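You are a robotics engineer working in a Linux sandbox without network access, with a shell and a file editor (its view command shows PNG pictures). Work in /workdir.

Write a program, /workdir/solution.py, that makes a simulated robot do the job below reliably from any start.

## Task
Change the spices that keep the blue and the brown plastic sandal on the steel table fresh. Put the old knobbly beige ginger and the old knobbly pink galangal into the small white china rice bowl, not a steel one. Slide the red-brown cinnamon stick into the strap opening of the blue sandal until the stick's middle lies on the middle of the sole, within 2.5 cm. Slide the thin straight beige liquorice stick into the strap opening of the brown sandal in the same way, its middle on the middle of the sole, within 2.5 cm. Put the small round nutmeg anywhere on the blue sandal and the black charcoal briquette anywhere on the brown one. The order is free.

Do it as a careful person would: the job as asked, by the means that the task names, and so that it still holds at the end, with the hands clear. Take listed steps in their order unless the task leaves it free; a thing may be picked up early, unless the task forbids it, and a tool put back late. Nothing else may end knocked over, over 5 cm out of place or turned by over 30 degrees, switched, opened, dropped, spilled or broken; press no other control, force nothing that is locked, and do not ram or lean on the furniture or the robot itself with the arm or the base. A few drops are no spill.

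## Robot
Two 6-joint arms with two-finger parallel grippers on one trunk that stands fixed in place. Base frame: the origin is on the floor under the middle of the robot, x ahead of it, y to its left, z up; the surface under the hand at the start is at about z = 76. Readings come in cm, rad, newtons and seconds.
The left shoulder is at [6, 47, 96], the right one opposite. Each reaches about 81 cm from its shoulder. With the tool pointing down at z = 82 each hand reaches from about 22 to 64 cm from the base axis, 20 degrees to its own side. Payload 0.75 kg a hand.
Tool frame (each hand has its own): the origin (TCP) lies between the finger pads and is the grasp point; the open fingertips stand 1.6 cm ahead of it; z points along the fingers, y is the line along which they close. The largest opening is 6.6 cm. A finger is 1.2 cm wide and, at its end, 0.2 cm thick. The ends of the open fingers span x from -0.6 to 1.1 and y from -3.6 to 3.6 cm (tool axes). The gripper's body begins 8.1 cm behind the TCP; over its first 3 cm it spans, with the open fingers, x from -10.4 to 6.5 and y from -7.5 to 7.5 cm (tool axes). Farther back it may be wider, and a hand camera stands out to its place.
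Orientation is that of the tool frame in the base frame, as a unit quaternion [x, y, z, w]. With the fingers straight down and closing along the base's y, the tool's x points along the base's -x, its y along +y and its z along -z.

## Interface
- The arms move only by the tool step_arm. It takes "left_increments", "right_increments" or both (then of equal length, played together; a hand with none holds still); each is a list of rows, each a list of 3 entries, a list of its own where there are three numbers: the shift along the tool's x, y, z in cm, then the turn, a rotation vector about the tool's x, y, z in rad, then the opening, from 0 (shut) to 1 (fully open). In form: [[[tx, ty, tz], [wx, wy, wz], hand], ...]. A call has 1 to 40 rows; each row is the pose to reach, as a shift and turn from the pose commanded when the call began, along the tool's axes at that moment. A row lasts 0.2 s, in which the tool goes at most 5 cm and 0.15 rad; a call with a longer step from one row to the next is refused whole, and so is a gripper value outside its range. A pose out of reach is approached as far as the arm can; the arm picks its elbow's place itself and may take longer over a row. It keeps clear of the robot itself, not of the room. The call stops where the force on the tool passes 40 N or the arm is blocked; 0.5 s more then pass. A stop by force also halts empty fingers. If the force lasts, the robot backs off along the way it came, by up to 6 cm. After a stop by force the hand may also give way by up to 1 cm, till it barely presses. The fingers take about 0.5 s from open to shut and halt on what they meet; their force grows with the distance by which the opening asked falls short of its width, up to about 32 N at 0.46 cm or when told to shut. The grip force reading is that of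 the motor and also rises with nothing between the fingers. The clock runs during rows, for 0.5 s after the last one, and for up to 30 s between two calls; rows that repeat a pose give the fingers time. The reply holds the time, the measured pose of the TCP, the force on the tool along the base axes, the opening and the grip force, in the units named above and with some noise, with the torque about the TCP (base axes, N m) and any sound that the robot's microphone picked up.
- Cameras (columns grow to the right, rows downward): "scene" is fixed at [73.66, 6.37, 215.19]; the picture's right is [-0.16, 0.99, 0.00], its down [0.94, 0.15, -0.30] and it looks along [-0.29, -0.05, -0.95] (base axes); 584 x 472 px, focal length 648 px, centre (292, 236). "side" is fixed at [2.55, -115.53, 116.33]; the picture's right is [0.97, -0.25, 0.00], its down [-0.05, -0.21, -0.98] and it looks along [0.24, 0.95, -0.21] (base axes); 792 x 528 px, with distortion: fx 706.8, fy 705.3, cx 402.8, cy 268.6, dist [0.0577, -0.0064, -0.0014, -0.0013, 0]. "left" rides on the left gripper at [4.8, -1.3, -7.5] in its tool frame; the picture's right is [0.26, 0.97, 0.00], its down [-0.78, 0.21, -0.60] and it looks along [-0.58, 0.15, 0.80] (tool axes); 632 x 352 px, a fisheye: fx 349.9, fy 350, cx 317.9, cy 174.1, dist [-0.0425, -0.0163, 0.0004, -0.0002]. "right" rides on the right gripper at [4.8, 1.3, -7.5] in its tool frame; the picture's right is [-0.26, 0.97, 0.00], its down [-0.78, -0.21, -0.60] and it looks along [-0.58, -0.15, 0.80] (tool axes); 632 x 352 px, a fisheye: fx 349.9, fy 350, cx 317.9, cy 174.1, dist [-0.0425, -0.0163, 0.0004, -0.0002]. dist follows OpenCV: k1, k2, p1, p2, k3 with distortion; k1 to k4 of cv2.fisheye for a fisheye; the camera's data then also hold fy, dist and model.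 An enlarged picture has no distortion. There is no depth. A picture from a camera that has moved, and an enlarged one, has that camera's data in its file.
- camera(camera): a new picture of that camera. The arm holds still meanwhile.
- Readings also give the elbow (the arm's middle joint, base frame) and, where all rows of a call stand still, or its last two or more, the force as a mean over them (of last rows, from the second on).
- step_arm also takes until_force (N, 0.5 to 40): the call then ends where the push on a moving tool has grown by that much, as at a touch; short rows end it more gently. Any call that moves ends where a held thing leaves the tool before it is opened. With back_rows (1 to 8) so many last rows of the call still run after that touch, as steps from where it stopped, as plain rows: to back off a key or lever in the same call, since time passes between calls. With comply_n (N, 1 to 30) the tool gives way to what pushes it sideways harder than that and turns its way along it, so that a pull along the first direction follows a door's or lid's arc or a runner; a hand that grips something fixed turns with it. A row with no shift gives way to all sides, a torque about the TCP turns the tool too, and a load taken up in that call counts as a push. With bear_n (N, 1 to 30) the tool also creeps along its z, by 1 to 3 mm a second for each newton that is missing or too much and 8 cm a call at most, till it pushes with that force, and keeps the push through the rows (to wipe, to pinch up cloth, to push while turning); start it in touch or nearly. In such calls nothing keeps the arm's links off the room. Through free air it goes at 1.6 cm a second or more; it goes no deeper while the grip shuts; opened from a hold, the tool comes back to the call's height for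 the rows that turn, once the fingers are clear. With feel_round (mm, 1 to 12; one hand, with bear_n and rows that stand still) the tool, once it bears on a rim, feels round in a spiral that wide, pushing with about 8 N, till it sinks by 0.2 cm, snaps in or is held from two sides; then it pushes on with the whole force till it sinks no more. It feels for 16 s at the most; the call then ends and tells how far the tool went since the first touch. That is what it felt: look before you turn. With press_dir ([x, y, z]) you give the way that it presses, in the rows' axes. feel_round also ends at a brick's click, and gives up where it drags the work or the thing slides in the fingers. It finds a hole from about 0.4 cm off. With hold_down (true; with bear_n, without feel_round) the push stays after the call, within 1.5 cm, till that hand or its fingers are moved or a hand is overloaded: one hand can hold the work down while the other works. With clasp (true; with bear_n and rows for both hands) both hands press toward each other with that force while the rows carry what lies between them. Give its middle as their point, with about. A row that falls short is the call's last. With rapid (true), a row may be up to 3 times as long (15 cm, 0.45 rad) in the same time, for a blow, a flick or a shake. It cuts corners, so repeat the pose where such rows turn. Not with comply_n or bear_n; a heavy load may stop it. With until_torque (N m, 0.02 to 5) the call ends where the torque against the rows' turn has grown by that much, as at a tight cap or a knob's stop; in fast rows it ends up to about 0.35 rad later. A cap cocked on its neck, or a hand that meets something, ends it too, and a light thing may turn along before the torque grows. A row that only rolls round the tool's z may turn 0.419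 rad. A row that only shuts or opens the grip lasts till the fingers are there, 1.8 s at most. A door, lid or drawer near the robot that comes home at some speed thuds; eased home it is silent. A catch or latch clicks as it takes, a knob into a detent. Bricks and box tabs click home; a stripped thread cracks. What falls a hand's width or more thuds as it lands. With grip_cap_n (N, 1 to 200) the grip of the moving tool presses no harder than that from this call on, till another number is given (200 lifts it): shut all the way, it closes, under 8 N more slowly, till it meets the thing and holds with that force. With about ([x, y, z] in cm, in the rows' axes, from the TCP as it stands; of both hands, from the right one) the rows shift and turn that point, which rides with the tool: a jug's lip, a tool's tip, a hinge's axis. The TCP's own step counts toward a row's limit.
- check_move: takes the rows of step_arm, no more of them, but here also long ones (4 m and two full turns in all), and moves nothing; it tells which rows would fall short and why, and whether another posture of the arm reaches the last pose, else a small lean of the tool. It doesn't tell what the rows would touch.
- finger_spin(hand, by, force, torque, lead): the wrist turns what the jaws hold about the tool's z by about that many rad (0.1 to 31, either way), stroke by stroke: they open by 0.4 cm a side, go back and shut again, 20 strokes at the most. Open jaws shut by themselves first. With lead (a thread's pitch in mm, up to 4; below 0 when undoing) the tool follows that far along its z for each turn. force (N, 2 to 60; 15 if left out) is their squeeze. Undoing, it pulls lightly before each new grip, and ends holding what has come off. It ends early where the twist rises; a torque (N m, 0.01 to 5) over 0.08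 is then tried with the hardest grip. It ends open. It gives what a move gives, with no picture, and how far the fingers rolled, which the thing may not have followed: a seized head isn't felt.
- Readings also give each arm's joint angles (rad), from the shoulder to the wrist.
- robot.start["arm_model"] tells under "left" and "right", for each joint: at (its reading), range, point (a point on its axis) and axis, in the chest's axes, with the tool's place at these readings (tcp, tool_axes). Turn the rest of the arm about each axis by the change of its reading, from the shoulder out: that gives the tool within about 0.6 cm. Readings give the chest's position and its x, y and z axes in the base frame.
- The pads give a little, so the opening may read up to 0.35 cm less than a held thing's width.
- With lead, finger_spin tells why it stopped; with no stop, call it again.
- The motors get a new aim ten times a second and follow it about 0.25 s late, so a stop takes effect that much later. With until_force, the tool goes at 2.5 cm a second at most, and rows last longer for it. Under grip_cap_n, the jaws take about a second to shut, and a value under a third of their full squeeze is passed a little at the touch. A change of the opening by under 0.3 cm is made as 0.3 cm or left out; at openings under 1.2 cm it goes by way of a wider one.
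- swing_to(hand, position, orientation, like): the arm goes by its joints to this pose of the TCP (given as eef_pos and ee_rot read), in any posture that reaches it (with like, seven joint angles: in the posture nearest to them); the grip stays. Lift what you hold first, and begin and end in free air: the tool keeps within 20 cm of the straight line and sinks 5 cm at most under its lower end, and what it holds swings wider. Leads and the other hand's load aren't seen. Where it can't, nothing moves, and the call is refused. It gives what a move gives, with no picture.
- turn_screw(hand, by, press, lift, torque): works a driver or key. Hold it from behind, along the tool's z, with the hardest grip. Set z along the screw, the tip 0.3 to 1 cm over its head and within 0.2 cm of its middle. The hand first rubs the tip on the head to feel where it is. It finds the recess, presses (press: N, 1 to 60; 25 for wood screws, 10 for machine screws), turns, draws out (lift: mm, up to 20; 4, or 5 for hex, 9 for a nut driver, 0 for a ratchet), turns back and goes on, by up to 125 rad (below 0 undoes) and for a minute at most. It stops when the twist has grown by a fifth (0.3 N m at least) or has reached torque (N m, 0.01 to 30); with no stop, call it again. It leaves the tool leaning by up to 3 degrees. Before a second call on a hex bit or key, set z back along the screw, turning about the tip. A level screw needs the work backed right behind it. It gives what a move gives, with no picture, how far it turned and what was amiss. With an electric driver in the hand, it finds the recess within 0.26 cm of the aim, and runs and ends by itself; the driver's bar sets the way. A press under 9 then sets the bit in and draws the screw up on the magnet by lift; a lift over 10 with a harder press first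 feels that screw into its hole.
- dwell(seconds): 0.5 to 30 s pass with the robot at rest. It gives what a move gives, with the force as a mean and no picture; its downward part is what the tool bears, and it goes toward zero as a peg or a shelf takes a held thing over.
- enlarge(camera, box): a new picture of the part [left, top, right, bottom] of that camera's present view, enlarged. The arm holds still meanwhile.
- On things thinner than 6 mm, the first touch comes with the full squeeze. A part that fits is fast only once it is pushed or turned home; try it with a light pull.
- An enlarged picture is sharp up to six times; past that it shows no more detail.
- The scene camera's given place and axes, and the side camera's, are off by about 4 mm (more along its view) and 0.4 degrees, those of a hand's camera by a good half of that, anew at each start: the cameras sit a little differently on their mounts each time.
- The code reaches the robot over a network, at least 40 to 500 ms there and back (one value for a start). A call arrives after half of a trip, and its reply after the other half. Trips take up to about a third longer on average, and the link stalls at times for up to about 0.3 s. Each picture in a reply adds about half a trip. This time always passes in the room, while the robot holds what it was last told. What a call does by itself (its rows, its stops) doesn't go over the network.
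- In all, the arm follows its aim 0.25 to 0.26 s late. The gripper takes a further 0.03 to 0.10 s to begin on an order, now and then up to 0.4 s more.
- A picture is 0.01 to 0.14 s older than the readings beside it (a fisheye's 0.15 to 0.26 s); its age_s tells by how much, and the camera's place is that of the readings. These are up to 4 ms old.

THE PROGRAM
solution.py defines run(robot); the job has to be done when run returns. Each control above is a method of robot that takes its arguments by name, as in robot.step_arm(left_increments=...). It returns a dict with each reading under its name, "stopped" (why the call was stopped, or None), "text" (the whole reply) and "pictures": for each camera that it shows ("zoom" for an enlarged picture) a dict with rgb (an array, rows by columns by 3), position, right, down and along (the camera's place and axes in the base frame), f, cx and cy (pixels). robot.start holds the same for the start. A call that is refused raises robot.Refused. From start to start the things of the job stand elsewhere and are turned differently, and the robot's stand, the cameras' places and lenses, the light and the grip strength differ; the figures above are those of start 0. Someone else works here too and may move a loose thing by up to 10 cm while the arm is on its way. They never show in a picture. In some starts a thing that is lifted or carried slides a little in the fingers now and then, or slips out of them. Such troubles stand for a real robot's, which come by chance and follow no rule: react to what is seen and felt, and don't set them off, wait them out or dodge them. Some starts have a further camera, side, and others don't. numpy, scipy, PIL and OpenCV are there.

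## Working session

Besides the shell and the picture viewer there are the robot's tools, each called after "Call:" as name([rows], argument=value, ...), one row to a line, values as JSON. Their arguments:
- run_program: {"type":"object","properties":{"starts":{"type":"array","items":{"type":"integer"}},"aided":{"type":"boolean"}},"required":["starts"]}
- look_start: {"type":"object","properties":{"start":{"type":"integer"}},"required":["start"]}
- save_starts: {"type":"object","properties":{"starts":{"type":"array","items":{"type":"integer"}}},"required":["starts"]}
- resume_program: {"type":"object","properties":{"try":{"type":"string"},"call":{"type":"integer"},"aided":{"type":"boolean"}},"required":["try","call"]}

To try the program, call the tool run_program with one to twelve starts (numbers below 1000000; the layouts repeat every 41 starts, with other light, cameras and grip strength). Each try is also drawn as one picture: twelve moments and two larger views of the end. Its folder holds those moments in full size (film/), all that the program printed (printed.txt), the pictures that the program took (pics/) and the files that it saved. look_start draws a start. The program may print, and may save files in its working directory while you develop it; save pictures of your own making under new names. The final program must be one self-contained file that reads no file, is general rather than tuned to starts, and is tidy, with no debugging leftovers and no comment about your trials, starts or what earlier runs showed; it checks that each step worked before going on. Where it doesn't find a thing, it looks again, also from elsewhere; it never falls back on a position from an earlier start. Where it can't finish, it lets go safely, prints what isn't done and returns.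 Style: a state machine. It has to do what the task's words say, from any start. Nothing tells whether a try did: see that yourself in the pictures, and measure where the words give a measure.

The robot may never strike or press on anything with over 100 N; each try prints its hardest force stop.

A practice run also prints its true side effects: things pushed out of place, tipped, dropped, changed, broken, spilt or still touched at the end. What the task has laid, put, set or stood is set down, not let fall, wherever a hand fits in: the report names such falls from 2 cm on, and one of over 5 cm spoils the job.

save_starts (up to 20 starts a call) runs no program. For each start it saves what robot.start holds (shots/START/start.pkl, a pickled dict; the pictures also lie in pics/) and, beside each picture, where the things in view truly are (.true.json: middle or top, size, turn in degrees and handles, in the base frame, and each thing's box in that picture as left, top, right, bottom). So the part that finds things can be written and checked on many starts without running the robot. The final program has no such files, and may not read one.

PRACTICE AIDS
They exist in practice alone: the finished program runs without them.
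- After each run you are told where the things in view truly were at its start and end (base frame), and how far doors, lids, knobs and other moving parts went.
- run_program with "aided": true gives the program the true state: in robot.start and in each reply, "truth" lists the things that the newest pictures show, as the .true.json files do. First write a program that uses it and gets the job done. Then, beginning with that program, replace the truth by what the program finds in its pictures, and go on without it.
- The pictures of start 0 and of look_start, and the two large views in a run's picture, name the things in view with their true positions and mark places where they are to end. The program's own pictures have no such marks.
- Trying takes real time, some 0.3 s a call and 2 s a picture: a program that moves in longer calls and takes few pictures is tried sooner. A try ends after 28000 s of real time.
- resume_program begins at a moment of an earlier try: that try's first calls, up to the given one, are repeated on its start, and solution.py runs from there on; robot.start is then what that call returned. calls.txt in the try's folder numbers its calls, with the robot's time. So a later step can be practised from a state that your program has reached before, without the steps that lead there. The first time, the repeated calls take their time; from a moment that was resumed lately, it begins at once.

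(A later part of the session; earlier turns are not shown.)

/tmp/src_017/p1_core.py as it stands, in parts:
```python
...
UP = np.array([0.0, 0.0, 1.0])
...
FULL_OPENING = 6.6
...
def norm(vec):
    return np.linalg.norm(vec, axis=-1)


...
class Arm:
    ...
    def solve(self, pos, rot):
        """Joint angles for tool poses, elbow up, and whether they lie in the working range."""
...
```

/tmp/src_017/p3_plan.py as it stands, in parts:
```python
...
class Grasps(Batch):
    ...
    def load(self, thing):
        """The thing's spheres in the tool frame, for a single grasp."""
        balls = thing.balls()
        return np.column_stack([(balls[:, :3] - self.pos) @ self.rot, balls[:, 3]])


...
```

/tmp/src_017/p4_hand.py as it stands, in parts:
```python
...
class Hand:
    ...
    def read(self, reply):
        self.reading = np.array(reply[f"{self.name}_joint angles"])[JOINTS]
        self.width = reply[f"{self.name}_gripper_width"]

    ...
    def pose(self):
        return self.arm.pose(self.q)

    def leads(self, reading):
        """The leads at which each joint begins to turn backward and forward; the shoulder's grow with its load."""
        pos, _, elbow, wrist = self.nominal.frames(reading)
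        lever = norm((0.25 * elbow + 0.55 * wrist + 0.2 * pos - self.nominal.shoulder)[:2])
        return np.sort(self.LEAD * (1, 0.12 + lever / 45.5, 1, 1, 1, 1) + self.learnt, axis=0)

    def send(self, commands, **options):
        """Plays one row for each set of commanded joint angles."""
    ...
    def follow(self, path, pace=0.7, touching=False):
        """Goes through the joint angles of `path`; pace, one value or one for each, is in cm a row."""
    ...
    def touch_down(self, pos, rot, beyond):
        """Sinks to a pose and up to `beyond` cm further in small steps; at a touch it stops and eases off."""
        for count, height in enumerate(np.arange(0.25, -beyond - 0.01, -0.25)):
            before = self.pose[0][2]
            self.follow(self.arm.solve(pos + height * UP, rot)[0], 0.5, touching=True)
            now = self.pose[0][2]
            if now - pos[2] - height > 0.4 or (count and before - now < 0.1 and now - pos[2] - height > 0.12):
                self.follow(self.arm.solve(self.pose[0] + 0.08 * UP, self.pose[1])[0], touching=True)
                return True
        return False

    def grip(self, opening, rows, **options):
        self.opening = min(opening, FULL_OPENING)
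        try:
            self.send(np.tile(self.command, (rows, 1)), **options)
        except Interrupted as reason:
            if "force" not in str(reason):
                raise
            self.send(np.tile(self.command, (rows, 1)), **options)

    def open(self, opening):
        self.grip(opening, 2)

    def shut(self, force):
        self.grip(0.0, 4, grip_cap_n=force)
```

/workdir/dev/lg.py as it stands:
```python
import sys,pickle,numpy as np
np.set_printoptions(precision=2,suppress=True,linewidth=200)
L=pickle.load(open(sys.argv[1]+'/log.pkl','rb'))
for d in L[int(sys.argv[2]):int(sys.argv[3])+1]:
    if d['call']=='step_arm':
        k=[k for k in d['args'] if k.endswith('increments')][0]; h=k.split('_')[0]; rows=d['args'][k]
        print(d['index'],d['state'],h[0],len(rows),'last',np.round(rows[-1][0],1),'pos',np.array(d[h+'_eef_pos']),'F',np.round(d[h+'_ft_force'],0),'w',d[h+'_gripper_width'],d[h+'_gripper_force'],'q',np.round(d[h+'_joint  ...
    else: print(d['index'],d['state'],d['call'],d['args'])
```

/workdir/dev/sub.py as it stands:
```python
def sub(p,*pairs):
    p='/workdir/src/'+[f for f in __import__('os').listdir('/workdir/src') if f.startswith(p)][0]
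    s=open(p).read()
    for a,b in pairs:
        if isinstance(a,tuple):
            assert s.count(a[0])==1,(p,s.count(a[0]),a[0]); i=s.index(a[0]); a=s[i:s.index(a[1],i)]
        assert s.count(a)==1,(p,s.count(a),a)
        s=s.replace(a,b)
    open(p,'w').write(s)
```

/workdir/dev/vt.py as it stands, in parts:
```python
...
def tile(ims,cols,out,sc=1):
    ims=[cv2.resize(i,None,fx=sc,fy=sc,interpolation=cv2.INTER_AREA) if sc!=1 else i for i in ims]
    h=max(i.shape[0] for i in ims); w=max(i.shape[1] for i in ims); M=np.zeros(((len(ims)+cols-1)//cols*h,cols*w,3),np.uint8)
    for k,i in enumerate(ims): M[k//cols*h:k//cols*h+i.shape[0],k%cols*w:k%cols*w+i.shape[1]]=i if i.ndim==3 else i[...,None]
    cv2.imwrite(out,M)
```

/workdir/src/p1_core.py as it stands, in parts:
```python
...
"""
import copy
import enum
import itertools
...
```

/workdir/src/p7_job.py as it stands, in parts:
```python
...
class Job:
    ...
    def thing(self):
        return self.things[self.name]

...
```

```bash
cd /workdir; cat > /tmp/creep.py <<'E'
import pickle,glob,numpy as np
rows=[]
for f in sorted(glob.glob('runs/01[0-8]_start*')):
    L=pickle.load(open(f+'/log.pkl','rb')); last={}
    for d in L:
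        for h in('left','right'):
            if h+'_eef_pos' not in d: continue
            p=np.array(d[h+'_eef_pos'])
            if d['call']=='step_arm' and h+'_increments' in d['args'] and d['state'] in('GRASP','PLACE'):
                r=d['args'][h+'_increments']
                if np.abs(r[-1][0]).max()<1e-6 and (('grip_cap_n' in d['args']) or d['state']=='PLACE'):
                    rows.append((f[5:],d['index'],d['state'],d['name'],p-last[h],d[h+'_joint angles'][3],d[h+'_gripper_width']))
            last[h]=p
for st in('GRASP','PLACE'):
    R=[r for r in rows if r[2]==st]; dz=np.array([r[4][2] for r in R]); e=np.array([r[5] for r in R])
    print(st,len(R),np.percentile(dz,[1,10,50,90,99]).round(2),'stretch',(e<.85).sum(),np.percentile(dz[e<.85],[0,10,50,90,100]).round(2))
    for r in R:
        if np.linalg.norm(r[4])>.45 or (st=='GRASP' and r[6]<.4): print('  ',r[0],r[1],r[3],r[4].round(2),'elbow %.2f w %.2f'%(r[5],r[6]))
E
python3 /tmp/creep.py
```

```text
GRASP 263 [-0.48 -0.2  -0.01  0.1   0.77] stretch 41 [-0.87 -0.38 -0.09  0.48  0.97]
   010_start0 27 galangal [-0.06  0.12 -0.44] elbow 0.96 w 2.36
   010_start0 56 ginger [0.46 0.34 1.27] elbow 0.86 w 0.00
   010_start4 221 galangal [ 0.13 -0.21  0.07] elbow 1.36 w 0.00
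   010_start4 235 galangal [-0.03  0.02 -0.12] elbow 1.86 w 0.00
   010_start4 252 galangal [ 0.16  0.24 -0.13] elbow 1.43 w 0.00
   010_start4 272 galangal [-0.02 -0.04 -0.17] elbow 1.42 w 0.00
   011_start3 55 ginger [0.24 0.27 0.81] elbow 1.08 w 0.00
   012_start12 30 galangal [ 0.   -0.05  0.74] elbow 0.49 w 2.16
   012_start26 99 ginger [-0.09  0.02 -0.55] elbow 0.75 w 2.21
   013_start13 31 galangal [ 0.12 -0.16  0.48] elbow 0.68 w 0.00
   013_start13 47 galangal [-0.24  0.01 -0.87] elbow 0.62 w 2.24
   013_start13 84 ginger [ 0.14 -0.16  0.64] elbow 0.83 w 0.00
   013_start13 185 nutmeg [ 0.15 -0.52 -0.03] elbow 1.77 w 2.01
   014_start16 108 ginger [-0.21  0.02 -0.43] elbow 0.81 w 2.84
   014_start20 191 galangal [ 0.19 -0.09  0.  ] elbow 1.12 w 0.00
   014_start20 214 galangal [-0.19  0.47  0.24] elbow 1.11 w 0.00
   014_start20 251 galangal [-0.15 -0.09 -0.04] elbow 0.92 w 0.00
   014_start20 265 galangal [-0.12 -0.12 -0.2 ] elbow 0.60 w 0.00
   014_start23 159 charcoal [-0.09  0.11 -0.1 ] elbow 1.03 w 0.00
   016_start9 92 galangal [-0.05  0.13 -0.2 ] elbow 0.80 w 0.00
   017_start9 53 galangal [ 0.14 -0.11  0.57] elbow 0.74 w 2.04
   018_start28 30 galangal [ 0.15 -0.11  0.97] elbow 0.69 w 0.00
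   018_start28 48 galangal [-0.23 -0.07 -0.55] elbow 0.78 w 2.20
PLACE 242 [-0.19 -0.07  0.01  0.14  0.37] stretch 36 [-0.17 -0.11  0.05  0.31  0.37]
   011_start16 189 liquorice [-0.05  0.32  0.35] elbow 0.96 w 2.46
   011_start3 135 liquorice [0.02 0.12 0.5 ] elbow 1.04 w 2.50
   011_start5 97 liquorice [0.22 0.11 0.46] elbow 1.48 w 2.44
   014_start16 178 cinnamon [-0.01  0.31  0.35] elbow 0.74 w 2.79
```

```bash
cd /workdir; for a in "010_start0 49 56" "011_start3 47 55" "013_start13 22 31" "013_start13 76 84" "012_start12 22 30" "017_start9 45 53"; do set -- $a; echo $1; python3 dev/lg.py runs/$1 $2 $3 | cut -c1-150 | grep GRASP; done
```

```text
010_start0
51 GRASP r 10 last [-0.6  0.1  6. ] pos [ 51.3  -12.23  79.87] F [1. 0. 4.] w 5.8 0.1 q [ 0.66  0.96  0.91 -0.01  1.26 -2.18] 
52 GRASP r 3 last [ 0.4 -0.3 -0.7] pos [ 51.48 -12.07  80.19] F [-23. -18.   1.] w 5.8 0.1 q [ 0.66  0.96  0.88 -0.01  1.27 -2.18] 
53 GRASP r 3 last [-0.2  0.2  0.7] pos [ 51.48 -12.14  79.6 ] F [-19. -16.   2.] w 5.8 0.1 q [ 0.66  0.97  0.88 -0.01  1.27 -2.18] 
54 GRASP r 7 last [ 0.4 -0.7 -2.7] pos [ 51.56 -11.96  79.87] F [ 7.  4. -7.] w 5.8 0.1 q [ 0.66  0.97  0.88 -0.01  1.27 -2.18] 
55 GRASP r 2 last [ 0.1 -0.2 -0.5] pos [ 51.5  -11.93  80.25] F [-2. -2. -9.] w 5.8 0.1 q [ 0.66  0.96  0.88 -0.    1.28 -2.18] 
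56 GRASP r 4 last [0. 0. 0.] pos [ 51.96 -11.59  81.52] F [14. 12.  2.] w 0.0 9.0 q [ 0.66  0.95  0.86 -0.01  1.28 -2.18] stopped in row 1 (right hand
011_start3
52 GRASP r 10 last [-0.1 -0.1  5.2] pos [ 48.85 -12.84  80.04] F [5. 5. 5.] w 5.8 0.1 q [ 0.68  0.87  1.08 -0.02  1.19 -2.49] 
53 GRASP r 8 last [ 0.6 -0.4 -2.8] pos [ 48.88 -12.67  80.35] F [19. 14. -5.] w 5.8 0.0 q [ 0.68  0.85  1.09 -0.02  1.18 -2.5 ] 
54 GRASP r 3 last [ 0.2 -0.3 -0.9] pos [ 48.74 -12.71  80.74] F [-1. -1. -9.] w 5.8 0.1 q [ 0.68  0.84  1.09 -0.02  1.18 -2.5 ] 
55 GRASP r 4 last [0. 0. 0.] pos [ 48.98 -12.44  81.55] F [ 9.  7. -4.] w 0.0 8.8 q [ 0.68  0.83  1.08 -0.02  1.19 -2.5 ] 
013_start13
26 GRASP l 12 last [1.3 0.5 6.6] pos [65.68 12.71 80.73] F [-4.  2.  4.] w 6.09 0.1 q [ 0.55  1.09  0.7  -0.12  0.81 -0.14] 
27 GRASP l 6 last [-2.3 -0.  -2.2] pos [65.52 12.06 80.89] F [ 30. -19.  -5.] w 6.09 0.2 q [ 0.56  1.09  0.7  -0.12  0.8  -0.14] 
28 GRASP l 7 last [2.1 0.1 2.1] pos [65.9  12.47 80.69] F [-18.  11.   4.] w 6.09 0.1 q [ 0.55  1.1   0.69 -0.12  0.8  -0.14] 
29 GRASP l 3 last [-0.4 -0.5 -0.4] pos [65.7  12.15 80.64] F [11. -6.  2.] w 6.09 0.0 q [ 0.55  1.1   0.69 -0.12  0.8  -0.14] 
30 GRASP l 4 last [-1.   0.3 -1.1] pos [65.68 11.96 81.06] F [-18.  11.  -2.] w 6.09 0.0 q [ 0.55  1.1   0.67 -0.11  0.82 -0.14] 
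31 GRASP l 4 last [0. 0. 0.] pos [65.8  11.8  81.54] F [ 17. -10.  -0.] w 0.0 2.2 q [ 0.55  1.1   0.68 -0.11  0.81 -0.14] 
013_start13
77 GRASP l 12 last [-1.8 -0.8  8. ] pos [43.33 -2.41 80.14] F [ 4. -6.  5.] w 5.75 0.1 q [ 1.    1.    0.86 -0.27  1.07 -2.26] 
78 GRASP l 8 last [ 2.2  0.8 -3.7] pos [43.7  -2.9  81.45] F [ 17. -28.  -5.] w 5.75 0.1 q [ 1.    0.99  0.83 -0.27  1.08 -2.27] 
79 GRASP l 6 last [-1.8 -0.8  2.7] pos [43.53 -2.66 81.06] F [ 4. -5.  4.] w 5.75 0.2 q [ 1.    0.99  0.84 -0.27  1.08 -2.27] 
80 GRASP l 3 last [-0.6 -0.2  1. ] pos [43.27 -2.31 79.84] F [ 4. -7.  5.] w 5.75 0.1 q [ 1.    1.    0.86 -0.27  1.07 -2.27] 
81 GRASP l 5 last [ 1.   0.6 -1.1] pos [43.59 -2.8  80.48] F [-15.  23.   0.] w 5.75 0.0 q [ 1.    1.    0.83 -0.27  1.08 -2.27] 
82 GRASP l 3 last [ 0.4  0.  -0.9] pos [43.62 -2.73 80.33] F [ 13. -21.  -3.] w 5.75 0.0 q [ 1.    1.    0.84 -0.27  1.07 -2.27] 
83 GRASP l 4 last [ 0.9  0.5 -1.3] pos [43.67 -2.76 80.6 ] F [ 1. -2. -8.] w 5.75 0.1 q [ 1.    1.    0.84 -0.27  1.07 -2.27] 
84 GRASP l 4 last [0. 0. 0.] pos [43.81 -2.92 81.24] F [ 5. -7. -5.] w 0.0 26.0 q [ 1.    0.99  0.83 -0.27  1.07 -2.28] 
012_start12
23 GRASP l 16 last [ 1.2 -0.6  5.9] pos [66.19 14.46 81.17] F [ 6. -7.  3.] w 5.81 0.2 q [ 0.63  1.23  0.45 -0.55  1.08  0.84] 
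24 GRASP l 6 last [ 0.2 -0.5 -0.2] pos [66.07 14.32 81.24] F [-2.  2.  4.] w 5.81 0.1 q [ 0.63  1.23  0.45 -0.55  1.08  0.84] 
25 GRASP l 7 last [-0.1  0.5  0.2] pos [65.99 14.55 80.81] F [ 3. -2.  2.] w 5.81 0.0 q [ 0.63  1.23  0.47 -0.55  1.08  0.83] 
26 GRASP l 8 last [ 0.2 -0.4 -0.2] pos [65.91 14.38 80.89] F [-2.  1.  3.] w 5.81 0.1 q [ 0.63  1.23  0.46 -0.55  1.09  0.84] 
27 GRASP l 10 last [0.  0.4 0.5] pos [66.01 14.51 80.74] F [-16.  12.   4.] w 5.81 0.1 q [ 0.63  1.23  0.45 -0.55  1.08  0.83] 
28 GRASP l 10 last [ 0.3 -0.4  0. ] pos [66.01 14.45 80.68] F [ 3. -2.  5.] w 5.81 0.1 q [ 0.63  1.23  0.47 -0.55  1.07  0.84] 
29 GRASP l 5 last [-0.6  0.3 -1.3] pos [65.62 14.59 80.43] F [ 26. -20.  -2.] w 5.81 0.0 q [ 0.63  1.22  0.5  -0.55  1.07  0.84] 
30 GRASP l 4 last [0. 0. 0.] pos [65.62 14.54 81.17] F [-20.  16.   0.] w 2.16 13.1 q [ 0.64  1.21  0.49 -0.55  1.08  0.84] 
017_start9
46 GRASP l 16 last [-0.2  0.1  5.3] pos [56.09  2.6  80.73] F [-14.  16.   4.] w 4.49 0.1 q [ 0.84  1.06  0.78 -0.51  0.88  1.47] 
47 GRASP l 3 last [ 0.2 -0.4 -0.3] pos [56.2   2.33 80.77] F [-9.  9.  3.] w 4.49 0.0 q [ 0.84  1.08  0.76 -0.49  0.89  1.46] 
48 GRASP l 8 last [-2.2 -2.  -3.1] pos [56.37  1.93 81.99] F [  8. -10.  -7.] w 4.49 0.1 q [ 0.84  1.07  0.74 -0.5   0.9   1.46] 
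49 GRASP l 7 last [1.5 2.3 2.6] pos [56.32  2.39 81.3 ] F [ 8. -9.  2.] w 4.49 0.0 q [ 0.84  1.07  0.76 -0.5   0.9   1.46] 
50 GRASP l 4 last [1.  0.  0.7] pos [56.13  2.24 80.53] F [-18.  21.   5.] w 4.49 0.0 q [ 0.84  1.08  0.75 -0.51  0.89  1.47] 
51 GRASP l 7 last [-1.8 -0.9 -1.6] pos [56.47  2.23 80.9 ] F [ 8. -9. -3.] w 4.49 0.0 q [ 0.84  1.08  0.74 -0.51  0.89  1.47] 
52 GRASP l 3 last [-0.6 -0.5 -0.8] pos [56.4   2.36 80.9 ] F [ 1. -0. -8.] w 4.49 0.1 q [ 0.84  1.08  0.74 -0.5   0.9   1.47] 
53 GRASP l 4 last [0. 0. 0.] pos [56.54  2.25 81.47] F [ 6. -7. -6.] w 2.04 12.7 q [ 0.84  1.08  0.74 -0.5   0.9   1.46] 
```

```bash
cd /workdir; rm -rf /tmp/src_018; cp -r src /tmp/src_018; grep -n "touch_down\|\.grip(\|\.shut(\|\.open(" src/*.py; cat > /tmp/e1.py <<'E'
exec(open('/workdir/dev/sub.py').read())
sub('p4',(("""        for count, height in enumerate(np.arange(0.25, -beyond - 0.01, -0.25)):
""","""    def open(self, opening):"""),
'''        for count, height in enumerate(np.arange(0.25, -beyond - 0.01, -0.25)):
            sunk = self.sink(pos + height * UP, rot)
            short = self.pose[0][2] - pos[2] - height
            if short > 0.4 or (count and sunk < 0.1 and short > 0.12):
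                self.follow(self.arm.solve(self.pose[0] + 0.08 * UP, self.pose[1])[0], touching=True)
                break

    def sink(self, pos, rot):
        """Makes a small step down, again if a joint that turned back has lifted the hand, and tells how far it sank."""
        for _ in range(3):
            before = self.pose[0][2]
            self.follow(self.arm.solve(pos, rot)[0], 0.5, touching=True)
            if self.pose[0][2] < max(before + 0.05, pos[2] + 0.12):
                break
        return before - self.pose[0][2]

    def grip(self, opening, commands, **options):
        self.opening = min(opening, FULL_OPENING)
        try:
            self.send(commands, **options)
        except Interrupted as reason:
            if "force" not in str(reason):
                raise
            self.send(np.tile(self.command, (len(commands), 1)), **options)

'''),
("""        self.grip(opening, 2)
""","""        self.grip(opening, np.tile(self.command, (2, 1)))
"""),
("""        self.grip(0.0, 4, grip_cap_n=force)
""",'''        """Shuts the fingers; the shoulder does not pull upward meanwhile, lest they ride up on a round thing."""
        commands = np.tile(self.command, (4, 1))
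        commands[:, 1] = max(self.command[1], self.reading[1] + self.leads(self.reading)[:, 1].mean())
        self.grip(0.0, commands, grip_cap_n=force)
'''))
E
python3 /tmp/e1.py; sed -n '/def touch_down/,$p' src/p4_hand.py; dev/build.sh dev; timeout 500 python3 dev/fake.py 2 2>&1 | tail -5
```

```text
src/p4_hand.py:161:    def touch_down(self, pos, rot, beyond):
src/p4_hand.py:182:        self.grip(opening, 2)
src/p4_hand.py:185:        self.grip(0.0, 4, grip_cap_n=force)
src/p7_job.py:182:        hand.touch_down(points[0], rots[0], press)
src/p7_job.py:338:        hand.shut(thing.shape.squeeze)
src/p7_job.py:341:            hand.open(self.plan.grasp.opening)
src/p7_job.py:400:        hand.open(max(release_opening(thing), hand.width + 1.2))
src/p7_job.py:425:        hand.open(max(hand.width + 1.5, 3.0) if hand.opening == 0 else hand.opening)
    def touch_down(self, pos, rot, beyond):
        """Sinks to a pose and up to `beyond` cm further in small steps; at a touch it stops and eases off."""
        for count, height in enumerate(np.arange(0.25, -beyond - 0.01, -0.25)):
            sunk = self.sink(pos + height * UP, rot)
            short = self.pose[0][2] - pos[2] - height
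            if short > 0.4 or (count and sunk < 0.1 and short > 0.12):
                self.follow(self.arm.solve(self.pose[0] + 0.08 * UP, self.pose[1])[0], touching=True)
                break

    def sink(self, pos, rot):
        """Makes a small step down, again if a joint that turned back has lifted the hand, and tells how far it sank."""
        for _ in range(3):
            before = self.pose[0][2]
            self.follow(self.arm.solve(pos, rot)[0], 0.5, touching=True)
            if self.pose[0][2] < max(before + 0.05, pos[2] + 0.12):
                break
        return before - self.pose[0][2]

    def grip(self, opening, commands, **options):
        self.opening = min(opening, FULL_OPENING)
        try:
            self.send(commands, **options)
        except Interrupted as reason:
            if "force" not in str(reason):
                raise
            self.send(np.tile(self.command, (len(commands), 1)), **options)

    def open(self, opening):
        self.grip(opening, np.tile(self.command, (2, 1)))

    def shut(self, force):
        """Shuts the fingers; the shoulder does not pull upward meanwhile, lest they ride up on a round thing."""
        commands = np.tile(self.command, (4, 1))
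        commands[:, 1] = max(self.command[1], self.reading[1] + self.leads(self.reading)[:, 1].mean())
        self.grip(0.0, commands, grip_cap_n=force)
2283 solution.py
all six things are in place
{'galangal': True, 'ginger': True, 'liquorice': True, 'cinnamon': True, 'nutmeg': True, 'charcoal': True}
```

```bash
cd /workdir; cat > /tmp/e1.py <<'E'
exec(open('/workdir/dev/sub.py').read())
s=open('/workdir/src/p4_hand.py').read()
s=s[:s.index("    def grip(self")]+'''    def grip(self, opening, rows, **options):
        self.opening = min(opening, FULL_OPENING)
        try:
            self.send(np.tile(self.command, (rows, 1)), **options)
        except Interrupted as reason:
            if "force" not in str(reason):
                raise
            self.send(np.tile(self.command, (rows, 1)), **options)

    def open(self, opening):
        self.grip(opening, 2)

    def shut(self, force):
        """Shuts the fingers; the shoulder must not pull upward meanwhile, or they would ride up on a round thing."""
        slack = self.reading[1] + self.leads(self.reading)[:, 1].mean()
        if self.command[1] < slack:
            with contextlib.suppress(Interrupted):
                self.send(np.array([[self.command[0], slack, *self.command[2:]]]))
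        self.grip(0.0, 4, grip_cap_n=force)
'''
open('/workdir/src/p4_hand.py','w').write(s)
sub('p1',("import copy\n","import contextlib\nimport copy\n"))
E
python3 /tmp/e1.py; dev/build.sh dev; timeout 500 python3 dev/fake.py 2 2>&1 | tail -3
```

```text
2286 solution.py
all six things are in place
{'galangal': True, 'ginger': True, 'liquorice': True, 'cinnamon': True, 'nutmeg': True, 'charcoal': True}
```

Call:
run_program(starts=[13,28,44,41,71,53], aided=true)

```text
start 13: the program ran to its end; ended at 460 s after 192 calls; force stops 0; side effects: none; picture: runs/019_start13/film.png
truly, at the start (base frame, cm): ginger piece middle [44.0, -3.0, 78.8], turned 180.0 degrees; green-flowered rice bowl middle [34.4, 36.2, 78.8], turned -144.0 degrees; galangal piece middle [65.9, 11.9, 78.9], turned -59.0 degrees; cinnamon piece middle [37.5, -29.0, 76.5], turned -180.0 degrees; plastic sandal middle [51.3, -3.0, 79.0], turned 0.0 degrees; liquorice piece middle [29.5, 0.5, 76.5], turned 180.0 degrees; plastic sandal middle [61.9, 17.9, 79.0], turned 121.0 degrees; nutmeg middle [34.6, -19.7, 76.9], turned -43.0 degrees; charcoal briquette middle [40.8, 17.1, 80.5], turned -161.0 degrees; ice shaver spiked plate middle [58.4, -29.0, 106.5], turned to 0.0 degrees (shut 0.0, open 360.0); sugar cane press wheel middle [61.4, 30.0, 103.4], turned to 0.0 degrees (shut 0.0, open 360.0); green-flowered soup bowl middle [56.9, -29.0, 81.1], turned 90.0 degrees; ice shaver clamp middle [58.4, -29.0, 119.4], slid to 0.0 (shut 0.0, open 8.5); sugar cane press upper roller middle [61.4, 43.0, 105.5], turned to 0.0 degrees (shut 0.0, open 360.0); sugar cane press lower roller middle [61.4, 43.0, 96.8], turned to -0.0 degrees (shut 0.0, open 360.0); glass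 mug middle [51.6, 43.0, 82.2], turned -180.0 degrees
truly, at the end (base frame, cm): ginger piece middle [34.3, 36.9, 79.8], turned -76.0 degrees; green-flowered rice bowl middle [34.4, 36.2, 78.8], turned -144.0 degrees; galangal piece middle [34.6, 35.9, 77.7], turned 98.0 degrees; cinnamon piece middle [51.5, -3.3, 78.3], turned -179.0 degrees; plastic sandal middle [51.2, -3.4, 79.0], turned 1.0 degrees; liquorice piece middle [62.4, 17.3, 78.3], turned -53.0 degrees; plastic sandal middle [61.8, 17.9, 79.0], turned 121.0 degrees; nutmeg middle [44.1, -3.8, 78.7], turned 125.0 degrees; charcoal briquette middle [66.7, 10.6, 82.3], turned 124.0 degrees; glass mug middle [51.6, 43.0, 82.2], turned -180.0 degrees; ice shaver wheel middle [58.4, -42.4, 116.0], turned to 0.0 degrees (shut 0.0, open 360.0); ice shaver spiked plate middle [58.4, -29.0, 106.5], turned to 0.0 degrees (shut 0.0, open 360.0); sugar cane press upper roller middle [61.4, 43.0, 105.5], turned to 0.0 degrees (shut 0.0, open 360.0); sugar cane press lower roller middle [61.4, 43.0, 96.8], turned to -0.0 degrees (shut 0.0, open 360.0); coconut half middle [49.4, -57.0, 78.5], turned 90.0 degrees; sugar cane press wheel middle [61.4, 30.0, 103.4], turned to 0.0 degrees (shut 0.0, open 360.0)
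truly, parts that move: ice shaver spiked plate turns from 0 (shut) to 360 (open) degrees: 0 at the start, 0 to 0 on the way, 0 at the end; sugar cane press wheel turns from 0 (shut) to 360 (open) degrees: 0 at the start, 0 to 0 on the way, 0 at the end; ice shaver clamp slides from 0 (shut) to 85 (open) mm: 0 at the start, 0 to 0 on the way, 0 at the end; sugar cane press upper roller turns from 0 (shut) to 360 (open) degrees: 0 at the start, 0 to 0 on the way, 0 at the end; sugar cane press lower roller turns from 0 (shut) to 360 (open) degrees: -0 at the start, -0 to -0 on the way, -0 at the end; ice shaver wheel turns from 0 (shut) to 360 (open) degrees: 0 at the start, 0 to 0 on the way, 0 at the end
all six things are in place

start 28: the program ran to its end; ended at 405 s after 174 calls; force stops 0; side effects: none; picture: runs/019_start28/film.png
truly, at the start (base frame, cm): ginger piece middle [41.3, 5.9, 78.8], turned -178.0 degrees; green-flowered rice bowl middle [30.7, 34.6, 78.8], turned 2.0 degrees; galangal piece middle [70.1, 20.4, 78.9], turned 4.0 degrees; cinnamon piece middle [35.9, -13.4, 76.5], turned -180.0 degrees; plastic sandal middle [48.5, 6.1, 79.0], turned 2.0 degrees; liquorice piece middle [31.0, 21.1, 76.5], turned -180.0 degrees; plastic sandal middle [62.8, 19.6, 79.0], turned -176.0 degrees; nutmeg middle [37.6, 15.5, 76.9], turned -65.0 degrees; charcoal briquette middle [48.5, 34.8, 80.5], turned -130.0 degrees; sugar cane press wheel middle [61.4, 40.1, 103.4], turned to 0.0 degrees (shut 0.0, open 360.0); ice shaver spiked plate middle [58.4, -19.0, 106.5], turned to 0.0 degrees (shut 0.0, open 360.0); ice shaver clamp middle [58.4, -19.0, 119.4], slid to 0.0 (shut 0.0, open 8.5); sugar cane press upper roller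 middle [61.4, 53.0, 105.5], turned to 0.0 degrees (shut 0.0, open 360.0); sugar cane press lower roller middle [61.4, 53.0, 96.8], turned to -0.0 degrees (shut 0.0, open 360.0); green-flowered soup bowl middle [56.9, -19.0, 81.1], turned 90.0 degrees; glass mug middle [51.6, 53.0, 82.2], turned -180.0 degrees
truly, at the end (base frame, cm): ginger piece middle [32.0, 34.9, 79.3], turned -96.0 degrees; green-flowered rice bowl middle [30.7, 34.6, 78.8], turned 2.0 degrees; galangal piece middle [30.7, 34.8, 77.7], turned -96.0 degrees; cinnamon piece middle [48.4, 6.3, 78.3], turned -178.0 degrees; plastic sandal middle [48.5, 5.8, 79.0], turned 3.0 degrees; liquorice piece middle [63.6, 19.5, 78.3], turned 0.0 degrees; plastic sandal middle [62.8, 19.6, 79.0], turned -176.0 degrees; nutmeg middle [40.6, 5.0, 78.7], turned 118.0 degrees; charcoal briquette middle [71.6, 19.8, 82.3], turned 163.0 degrees; coconut half middle [49.4, -47.0, 78.5], turned 90.0 degrees; glass mug middle [51.6, 53.0, 82.2], turned -180.0 degrees; sugar cane press wheel middle [61.4, 40.1, 103.4], turned to 0.0 degrees (shut 0.0, open 360.0); ice shaver wheel middle [58.4, -32.4, 116.0], turned to 0.0 degrees (shut 0.0, open 360.0); sugar cane press upper roller middle [61.4, 53.0, 105.5], turned to 0.0 degrees (shut 0.0, open 360.0); sugar cane press lower roller middle [61.4, 53.0, 96.8], turned to -0.0 degrees (shut 0.0, open 360.0); coconut grater burr middle [54.4, -70.0, 97.0], turned to 0.0 degrees (shut 0.0, open 360.0)
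truly, parts that move: sugar cane press wheel turns from 0 (shut) to 360 (open) degrees: 0 at the start, 0 to 0 on the way, 0 at the end; ice shaver spiked plate turns from 0 (shut) to 360 (open) degrees: 0 at the start, 0 to 0 on the way, 0 at the end; ice shaver clamp slides from 0 (shut) to 85 (open) mm: 0 at the start, 0 to 0 on the way, 0 at the end; sugar cane press upper roller turns from 0 (shut) to 360 (open) degrees: 0 at the start, 0 to 0 on the way, 0 at the end; sugar cane press lower roller turns from 0 (shut) to 360 (open) degrees: -0 at the start, -0 to -0 on the way, -0 at the end; ice shaver wheel turns from 0 (shut) to 360 (open) degrees: 0 at the start, 0 to 0 on the way, 0 at the end; coconut grater burr turns from 0 (shut) to 360 (open) degrees: 0 at the start, 0 to 0 on the way, 0 at the end
all six things are in place

start 44: the program ran to its end; ended at 470 s after 205 calls; force stops 0; side effects: none; picture: runs/019_start44/film.png
truly, at the start (base frame, cm): ginger piece middle [49.0, -13.0, 78.8], turned 180.0 degrees; green-flowered rice bowl middle [41.4, 23.6, 78.8], turned 55.0 degrees; galangal piece middle [54.3, 3.0, 78.9], turned -1.0 degrees; cinnamon piece middle [46.9, -22.4, 76.5], turned -180.0 degrees; plastic sandal middle [56.3, -13.0, 79.0], turned 0.0 degrees; liquorice piece middle [37.4, -4.9, 76.5], turned 180.0 degrees; plastic sandal middle [47.1, 2.8, 79.0], turned 179.0 degrees; nutmeg middle [34.7, -25.4, 76.9], turned 37.0 degrees; charcoal briquette middle [57.8, 15.2, 80.5], turned -154.0 degrees; ice shaver spiked plate middle [63.4, -39.0, 106.5], turned to 0.0 degrees (shut 0.0, open 360.0); sugar cane press wheel middle [66.4, 20.0, 103.4], turned to 0.0 degrees (shut 0.0, open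 360.0); ice shaver clamp middle [63.4, -39.0, 119.4], slid to 0.0 (shut 0.0, open 8.5)
truly, at the end (base frame, cm): ginger piece middle [41.9, 24.2, 79.8], turned -126.0 degrees; green-flowered rice bowl middle [41.4, 23.6, 78.8], turned 55.0 degrees; galangal piece middle [41.2, 23.4, 77.7], turned 78.0 degrees; cinnamon piece middle [56.1, -13.2, 78.3], turned 179.0 degrees; plastic sandal middle [56.2, -13.6, 79.0], turned 2.0 degrees; liquorice piece middle [47.8, 2.7, 78.3], turned 1.0 degrees; plastic sandal middle [47.0, 2.6, 79.0], turned 179.0 degrees; nutmeg middle [47.9, -13.5, 78.7], turned -146.0 degrees; charcoal briquette middle [56.4, 2.3, 82.3], turned 162.0 degrees; glass mug middle [56.6, 33.0, 82.2], turned -180.0 degrees; sugar cane press upper roller middle [66.4, 33.0, 105.5], turned to 0.0 degrees (shut 0.0, open 360.0); sugar cane press lower roller middle [66.4, 33.0, 96.8], turned to -0.0 degrees (shut 0.0, open 360.0); green-flowered soup bowl middle [61.9, -39.0, 81.1], turned 90.0 degrees
truly, parts that move: ice shaver spiked plate turns from 0 (shut) to 360 (open) degrees: 0 at the start, 0 to 0 on the way, 0 at the end; sugar cane press wheel turns from 0 (shut) to 360 (open) degrees: 0 at the start, 0 to 0 on the way, 0 at the end; ice shaver clamp slides from 0 (shut) to 85 (open) mm: 0 at the start, 0 to 0 on the way, 0 at the end; sugar cane press upper roller turns from 0 (shut) to 360 (open) degrees: 0 at the start, 0 to 0 on the way, 0 at the end; sugar cane press lower roller turns from 0 (shut) to 360 (open) degrees: -0 at the start, -0 to -0 on the way, -0 at the end; ice shaver wheel turns from 0 (shut) to 360 (open) degrees: 0 at the start, 0 to 0 on the way, 0 at the end
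all six things are in place

start 41: the program ran to its end; ended at 509 s after 202 calls; force stops 0; side effects: none; picture: runs/019_start41/film.png
truly, at the start (base frame, cm): ginger piece middle [52.1, -12.3, 78.8], turned 163.0 degrees; green-flowered rice bowl middle [34.5, 23.1, 78.8], turned 46.0 degrees; galangal piece middle [44.0, 3.7, 78.9], turned 180.0 degrees; cinnamon piece middle [34.4, -23.7, 76.5], turned -180.0 degrees; plastic sandal middle [59.0, -14.4, 79.0], turned -17.0 degrees; liquorice piece middle [30.7, 4.8, 76.5], turned 180.0 degrees; plastic sandal middle [51.3, 4.0, 79.0], turned 0.0 degrees; nutmeg middle [27.5, -2.4, 76.9], turned -127.0 degrees; charcoal briquette middle [51.2, 17.1, 80.5], turned 88.0 degrees; ice shaver spiked plate middle [58.4, -39.0, 106.5], turned to 0.0 degrees (shut 0.0, open 360.0); sugar cane press wheel middle [61.4, 20.0, 103.4], turned to 0.0 degrees (shut 0.0, open 360.0); green-flowered soup bowl middle [56.9, -39.0, 81.1], turned 90.0 degrees; ice shaver clamp middle [58.4, -39.0, 119.4], slid to 0.0 (shut 0.0, open 8.5); glass mug middle [51.6, 33.0, 82.2], turned -180.0 degrees; sugar cane press lower roller middle [61.4, 33.0, 96.8], turned to -0.0 degrees (shut 0.0, open 360.0); sugar cane press upper roller middle [61.4, 33.0, 105.5], turned to 0.0 degrees (shut 0.0, open 360.0)
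truly, at the end (base frame, cm): ginger piece middle [35.8, 23.1, 79.2], turned -96.0 degrees; green-flowered rice bowl middle [34.5, 23.1, 78.8], turned 46.0 degrees; galangal piece middle [34.0, 23.2, 77.7], turned 104.0 degrees; cinnamon piece middle [58.9, -14.5, 78.3], turned -20.0 degrees; plastic sandal middle [59.1, -14.2, 79.0], turned -18.0 degrees; liquorice piece middle [51.8, 4.0, 78.3], turned 0.0 degrees; plastic sandal middle [51.3, 4.0, 79.0], turned 0.0 degrees; nutmeg middle [51.3, -11.7, 78.7], turned 21.0 degrees; charcoal briquette middle [42.3, 4.3, 82.3], turned 42.0 degrees; ice shaver spiked plate middle [58.4, -39.0, 106.5], turned to 0.0 degrees (shut 0.0, open 360.0); glass mug middle [51.6, 33.0, 82.2], turned -180.0 degrees; ice shaver clamp middle [58.4, -39.0, 119.4], slid to 0.0 (shut 0.0, open 8.5); sugar cane press upper roller middle [61.4, 33.0, 105.5], turned to 0.0 degrees (shut 0.0, open 360.0); sugar cane press lower roller middle [61.4, 33.0, 96.8], turned to -0.0 degrees (shut 0.0, open 360.0); green-flowered soup bowl middle [56.9, -39.0, 81.1], turned 90.0 degrees; coconut half middle [49.4, -67.0, 78.5], turned 90.0 degrees
truly, parts that move: ice shaver spiked plate turns from 0 (shut) to 360 (open) degrees: 0 at the start, 0 to 0 on the way, 0 at the end; sugar cane press wheel turns from 0 (shut) to 360 (open) degrees: 0 at the start, 0 to 0 on the way, 0 at the end; ice shaver clamp slides from 0 (shut) to 85 (open) mm: 0 at the start, 0 to 0 on the way, 0 at the end; sugar cane press lower roller turns from 0 (shut) to 360 (open) degrees: -0 at the start, -0 to -0 on the way, -0 at the end; sugar cane press upper roller turns from 0 (shut) to 360 (open) degrees: 0 at the start, 0 to 0 on the way, 0 at the end; ice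 shaver wheel turns from 0 (shut) to 360 (open) degrees: 0 at the start, 0 to 0 on the way, 0 at the end
all six things are in place

start 71: the program ran to its end; ended at 592 s after 218 calls; force stops 0; side effects: none; picture: runs/019_start71/film.png
truly, at the start (base frame, cm): ginger piece middle [69.7, -28.5, 78.8], turned -34.0 degrees; green-flowered rice bowl middle [36.0, 7.8, 78.8], turned -54.0 degrees; galangal piece middle [44.0, -6.3, 78.9], turned 180.0 degrees; cinnamon piece middle [36.9, -40.5, 76.5], turned -180.0 degrees; plastic sandal middle [63.7, -24.4, 79.0], turned 146.0 degrees; liquorice piece middle [30.4, -9.8, 76.5], turned 180.0 degrees; plastic sandal middle [51.3, -6.0, 79.0], turned 0.0 degrees; nutmeg middle [29.9, -18.1, 76.9], turned -33.0 degrees; charcoal briquette middle [50.1, 3.2, 80.5], turned 166.0 degrees; ice shaver spiked plate middle [58.4, -49.0, 106.5], turned to 0.0 degrees (shut 0.0, open 360.0); ice shaver clamp middle [58.4, -49.0, 119.4], slid to 0.0 (shut 0.0, open 8.5); green-flowered soup bowl middle [56.9, -49.0, 81.1], turned 90.0 degrees; ice shaver wheel middle [58.4, -62.4, 116.0], turned to 0.0 degrees (shut 0.0, open 360.0); sugar cane press wheel middle [61.4, 10.0, 103.4], turned to 0.0 degrees (shut 0.0, open 360.0); sugar cane press upper roller middle [61.4, 23.0, 105.5], turned to 0.0 degrees (shut 0.0, open 360.0); sugar cane press lower roller middle [61.4, 23.0, 96.8], turned to -0.0 degrees (shut 0.0, open 360.0)
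truly, at the end (base frame, cm): ginger piece middle [34.9, 6.7, 79.4], turned 108.0 degrees; green-flowered rice bowl middle [36.1, 7.7, 78.8], turned -53.0 degrees; galangal piece middle [36.7, 7.7, 77.8], turned -107.0 degrees; cinnamon piece middle [64.4, -24.7, 78.3], turned -34.0 degrees; plastic sandal middle [63.5, -24.6, 79.0], turned 145.0 degrees; liquorice piece middle [51.3, -5.9, 78.3], turned -4.0 degrees; plastic sandal middle [51.3, -5.9, 79.0], turned 0.0 degrees; nutmeg middle [70.6, -29.2, 78.7], turned 147.0 degrees; charcoal briquette middle [42.8, -6.0, 82.3], turned 87.0 degrees; ice shaver spiked plate middle [58.4, -49.0, 106.5], turned to 0.0 degrees (shut 0.0, open 360.0); ice shaver clamp middle [58.4, -49.0, 119.4], slid to 0.0 (shut 0.0, open 8.5); green-flowered soup bowl middle [56.9, -49.0, 81.1], turned 90.0 degrees; ice shaver wheel middle [58.4, -62.4, 116.0], turned to 0.0 degrees (shut 0.0, open 360.0); glass mug middle [51.6, 23.0, 82.2], turned -180.0 degrees; sugar cane press upper roller middle [61.4, 23.0, 105.5], turned to 0.0 degrees (shut 0.0, open 360.0); sugar cane press lower roller middle [61.4, 23.0, 96.8], turned to -0.0 degrees (shut 0.0, open 360.0)
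truly, parts that move: ice shaver spiked plate turns from 0 (shut) to 360 (open) degrees: 0 at the start, 0 to 0 on the way, 0 at the end; ice shaver clamp slides from 0 (shut) to 85 (open) mm: 0 at the start, 0 to 0 on the way, 0 at the end; ice shaver wheel turns from 0 (shut) to 360 (open) degrees: 0 at the start, 0 to 0 on the way, 0 at the end; sugar cane press wheel turns from 0 (shut) to 360 (open) degrees: 0 at the start, 0 to 0 on the way, 0 at the end; sugar cane press upper roller turns from 0 (shut) to 360 (open) degrees: 0 at the start, 0 to 0 on the way, 0 at the end; sugar cane press lower roller turns from 0 (shut) to 360 (open) degrees: -0 at the start, -0 to -0 on the way, -0 at the end
all six things are in place

start 53: the program ran to its end; ended at 493 s after 206 calls; force stops 0; side effects: none; picture: runs/019_start53/film.png
truly, at the start (base frame, cm): ginger piece middle [50.3, -6.3, 78.8], turned -178.0 degrees; green-flowered rice bowl middle [36.7, 28.5, 78.8], turned -68.0 degrees; galangal piece middle [67.4, 15.9, 78.9], turned 14.0 degrees; cinnamon piece middle [40.7, -22.5, 76.5], turned -180.0 degrees; plastic sandal middle [57.6, -6.1, 79.0], turned 2.0 degrees; liquorice piece middle [30.5, 4.9, 76.5], turned 180.0 degrees; plastic sandal middle [60.5, 13.8, 79.0], turned -166.0 degrees; nutmeg middle [35.7, -6.1, 76.9], turned 0.0 degrees; charcoal briquette middle [49.7, 28.3, 80.5], turned 100.0 degrees; sugar cane press wheel middle [61.4, 30.0, 103.4], turned to -0.1 degrees (shut 0.0, open 360.0); ice shaver spiked plate middle [58.4, -29.0, 106.5], turned to 0.0 degrees (shut 0.0, open 360.0); glass mug middle [51.6, 43.0, 82.2], turned -180.0 degrees; ice shaver clamp middle [58.4, -29.0, 119.4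], slid to 0.0 (shut 0.0, open 8.5); sugar cane press lower roller middle [61.4, 43.0, 96.8], turned to -0.0 degrees (shut 0.0, open 360.0); sugar cane press upper roller middle [61.4, 43.0, 105.5], turned to 0.0 degrees (shut 0.0, open 360.0); green-flowered soup bowl middle [56.9, -29.0, 81.1], turned 90.0 degrees
truly, at the end (base frame, cm): ginger piece middle [35.1, 28.3, 79.6], turned -61.0 degrees; green-flowered rice bowl middle [36.5, 28.3, 78.8], turned -74.0 degrees; galangal piece middle [36.3, 28.8, 77.6], turned 37.0 degrees; cinnamon piece middle [57.6, -6.7, 78.3], turned -180.0 degrees; plastic sandal middle [57.5, -6.6, 79.0], turned 3.0 degrees; liquorice piece middle [61.7, 14.2, 78.3], turned 12.0 degrees; plastic sandal middle [60.6, 13.7, 79.0], turned -167.0 degrees; nutmeg middle [48.8, -6.6, 78.7], turned -3.0 degrees; charcoal briquette middle [68.8, 16.4, 82.3], turned 58.0 degrees; glass mug middle [51.6, 43.0, 82.2], turned -180.0 degrees; ice shaver wheel middle [58.4, -42.4, 116.0], turned to 0.0 degrees (shut 0.0, open 360.0); ice shaver spiked plate middle [58.4, -29.0, 106.5], turned to 0.0 degrees (shut 0.0, open 360.0); sugar cane press upper roller middle [61.4, 43.0, 105.5], turned to 0.0 degrees (shut 0.0, open 360.0); sugar cane press lower roller middle [61.4, 43.0, 96.8], turned to -0.0 degrees (shut 0.0, open 360.0); coconut half middle [49.4, -57.0, 78.5], turned 90.0 degrees; sugar cane press wheel middle [61.4, 30.0, 103.4], turned to -0.1 degrees (shut 0.0, open 360.0)
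truly, parts that move: sugar cane press wheel turns from 0 (shut) to 360 (open) degrees: -0.1 at the start, -0.1 to -0.1 on the way, -0.1 at the end; ice shaver spiked plate turns from 0 (shut) to 360 (open) degrees: 0 at the start, 0 to 0 on the way, 0 at the end; ice shaver clamp slides from 0 (shut) to 85 (open) mm: 0 at the start, 0 to 0 on the way, 0 at the end; sugar cane press lower roller turns from 0 (shut) to 360 (open) degrees: -0 at the start, -0 to -0 on the way, -0 at the end; sugar cane press upper roller turns from 0 (shut) to 360 (open) degrees: 0 at the start, 0 to 0 on the way, 0 at the end; ice shaver wheel turns from 0 (shut) to 360 (open) degrees: 0 at the start, 0 to 0 on the way, 0 at the end
all six things are in place
```

```bash
cd /workdir; python3 dev/sm.py runs/019_*; sed -i 's/01\[0-8\]/019/' /tmp/creep.py; python3 /tmp/creep.py
```

```text
019_start13 scals | 20 gal:l6.9 aigckps | 47 gin:l1.1 aigckps | 74 liq:l4.7 aigckps | 106 cin:r0.5 aigckps | 134 nut:r0.0 aigckps | 163 cha:l0.9 aigckps | 192 cha:FINISHED 
    moved: 
    sticks [[-0.8, -0.2], [0.3, 0.1]] belief [[-0.9, -0.3], [0.4, 0.1]] on sole [-3.6, -3.3] bowl [0.4, 0.7]
019_start28 scals | 18 gal:l5.7 aigckps | 43 gin:l0.1 aigckps | 65 liq:l4.8 aigckps | 93 cin:r0.7 aigckps | 120 nut:l0.0 aigckps | 146 cha:l0.9 aigckps | 174 cha:FINISHED 
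    moved: 
    sticks [[-0.8, 0.2], [-0.1, 0.5]] belief [[-0.5, -0.1], [0.1, 0.5]] on sole [-3.4, -3.3] bowl [0.2, 1.3]
019_start41 scals | 18 gal:l1.9 aigckps | 41 gin:r4.3* aigckps | 65 gin:l0.3 aigckps | 88 liq:l0.2 aigckps | 115 cin:r0.2 aigckps | 146 nut:r0.4 aigckps | 172 cha:l1.2 aigckps | 202 cha:FINISHED 
    moved:  [84 PLACE gin gal 0.6]
    sticks [[0.5, 0.0], [-0.1, -0.3]] belief [[0.6, 0.4], [0.0, -0.4]] on sole [-3.8, -3.4] bowl [0.5, 1.3]
019_start44 scals | 20 gal:l3.2 aigckps | 44 gin:r5.7* aigckps | 69 gin:l1.5 aigckps | 92 liq:r3.5 aigckps | 121 cin:r0.1 aigckps | 148 nut:r0.0 aigckps | 177 cha:l2.8 aigckps | 205 cha:FINISHED 
    moved:  [172 PLACE nut blu 0.6]
    sticks [[-0.8, -0.1], [-0.1, 0.4]] belief [[-0.6, -0.2], [0.1, 0.3]] on sole [-3.4, -3.3] bowl [0.3, 0.8]
019_start53 scals | 18 gal:l13.8 aigckps | 41 gin:l2.9 aigckps | 67 liq:l9.7 aigckps | 100 cin:r0.7 aigckps | 126 nut:r0.0 aigckps | 156 cha:l2.8 ais | 163 cha:l3.0 ais | 169 cha:l3.0 ais | 176 cha:l3.0 ais | 182 cha:l2.9 aigckps | 206 cha:FINISHED 
    moved:  [150 PLACE nut blu 0.5]
    sticks [[-1.2, -0.2], [0.1, -0.1]] belief [[-1.1, -0.3], [0.4, -0.1]] on sole [-3.3, -3.0] bowl [0.5, 1.4]
019_start71 scalsSEARCHsSEARCHs | 31 gal:r3.2 ais | 40 gal:r3.1 ais | 49 gal:r3.1 aigckps | 73 gin:r2.6 aigckRELOCckps | 104 liq:r0.3 aigckps | 132 cin:r2.3 aigckps | 166 nut:r1.4 aigckps | 192 cha:r0.5 aigckps | 218 cha:FINISHED 
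    moved: 
    sticks [[0.0, 0.0], [-0.8, -0.4]] belief [[0.1, 0.1], [-0.4, -0.2]] on sole [-3.5, -3.7] bowl [0.6, 1.6]
GRASP 38 [-0.36 -0.18 -0.01  0.05  0.16] stretch 6 [-0.36 -0.36  0.02  0.11  0.17]
PLACE 38 [-0.28 -0.07  0.02  0.13  0.27] stretch 10 [-0.29 -0.27  0.01  0.26  0.28]
```

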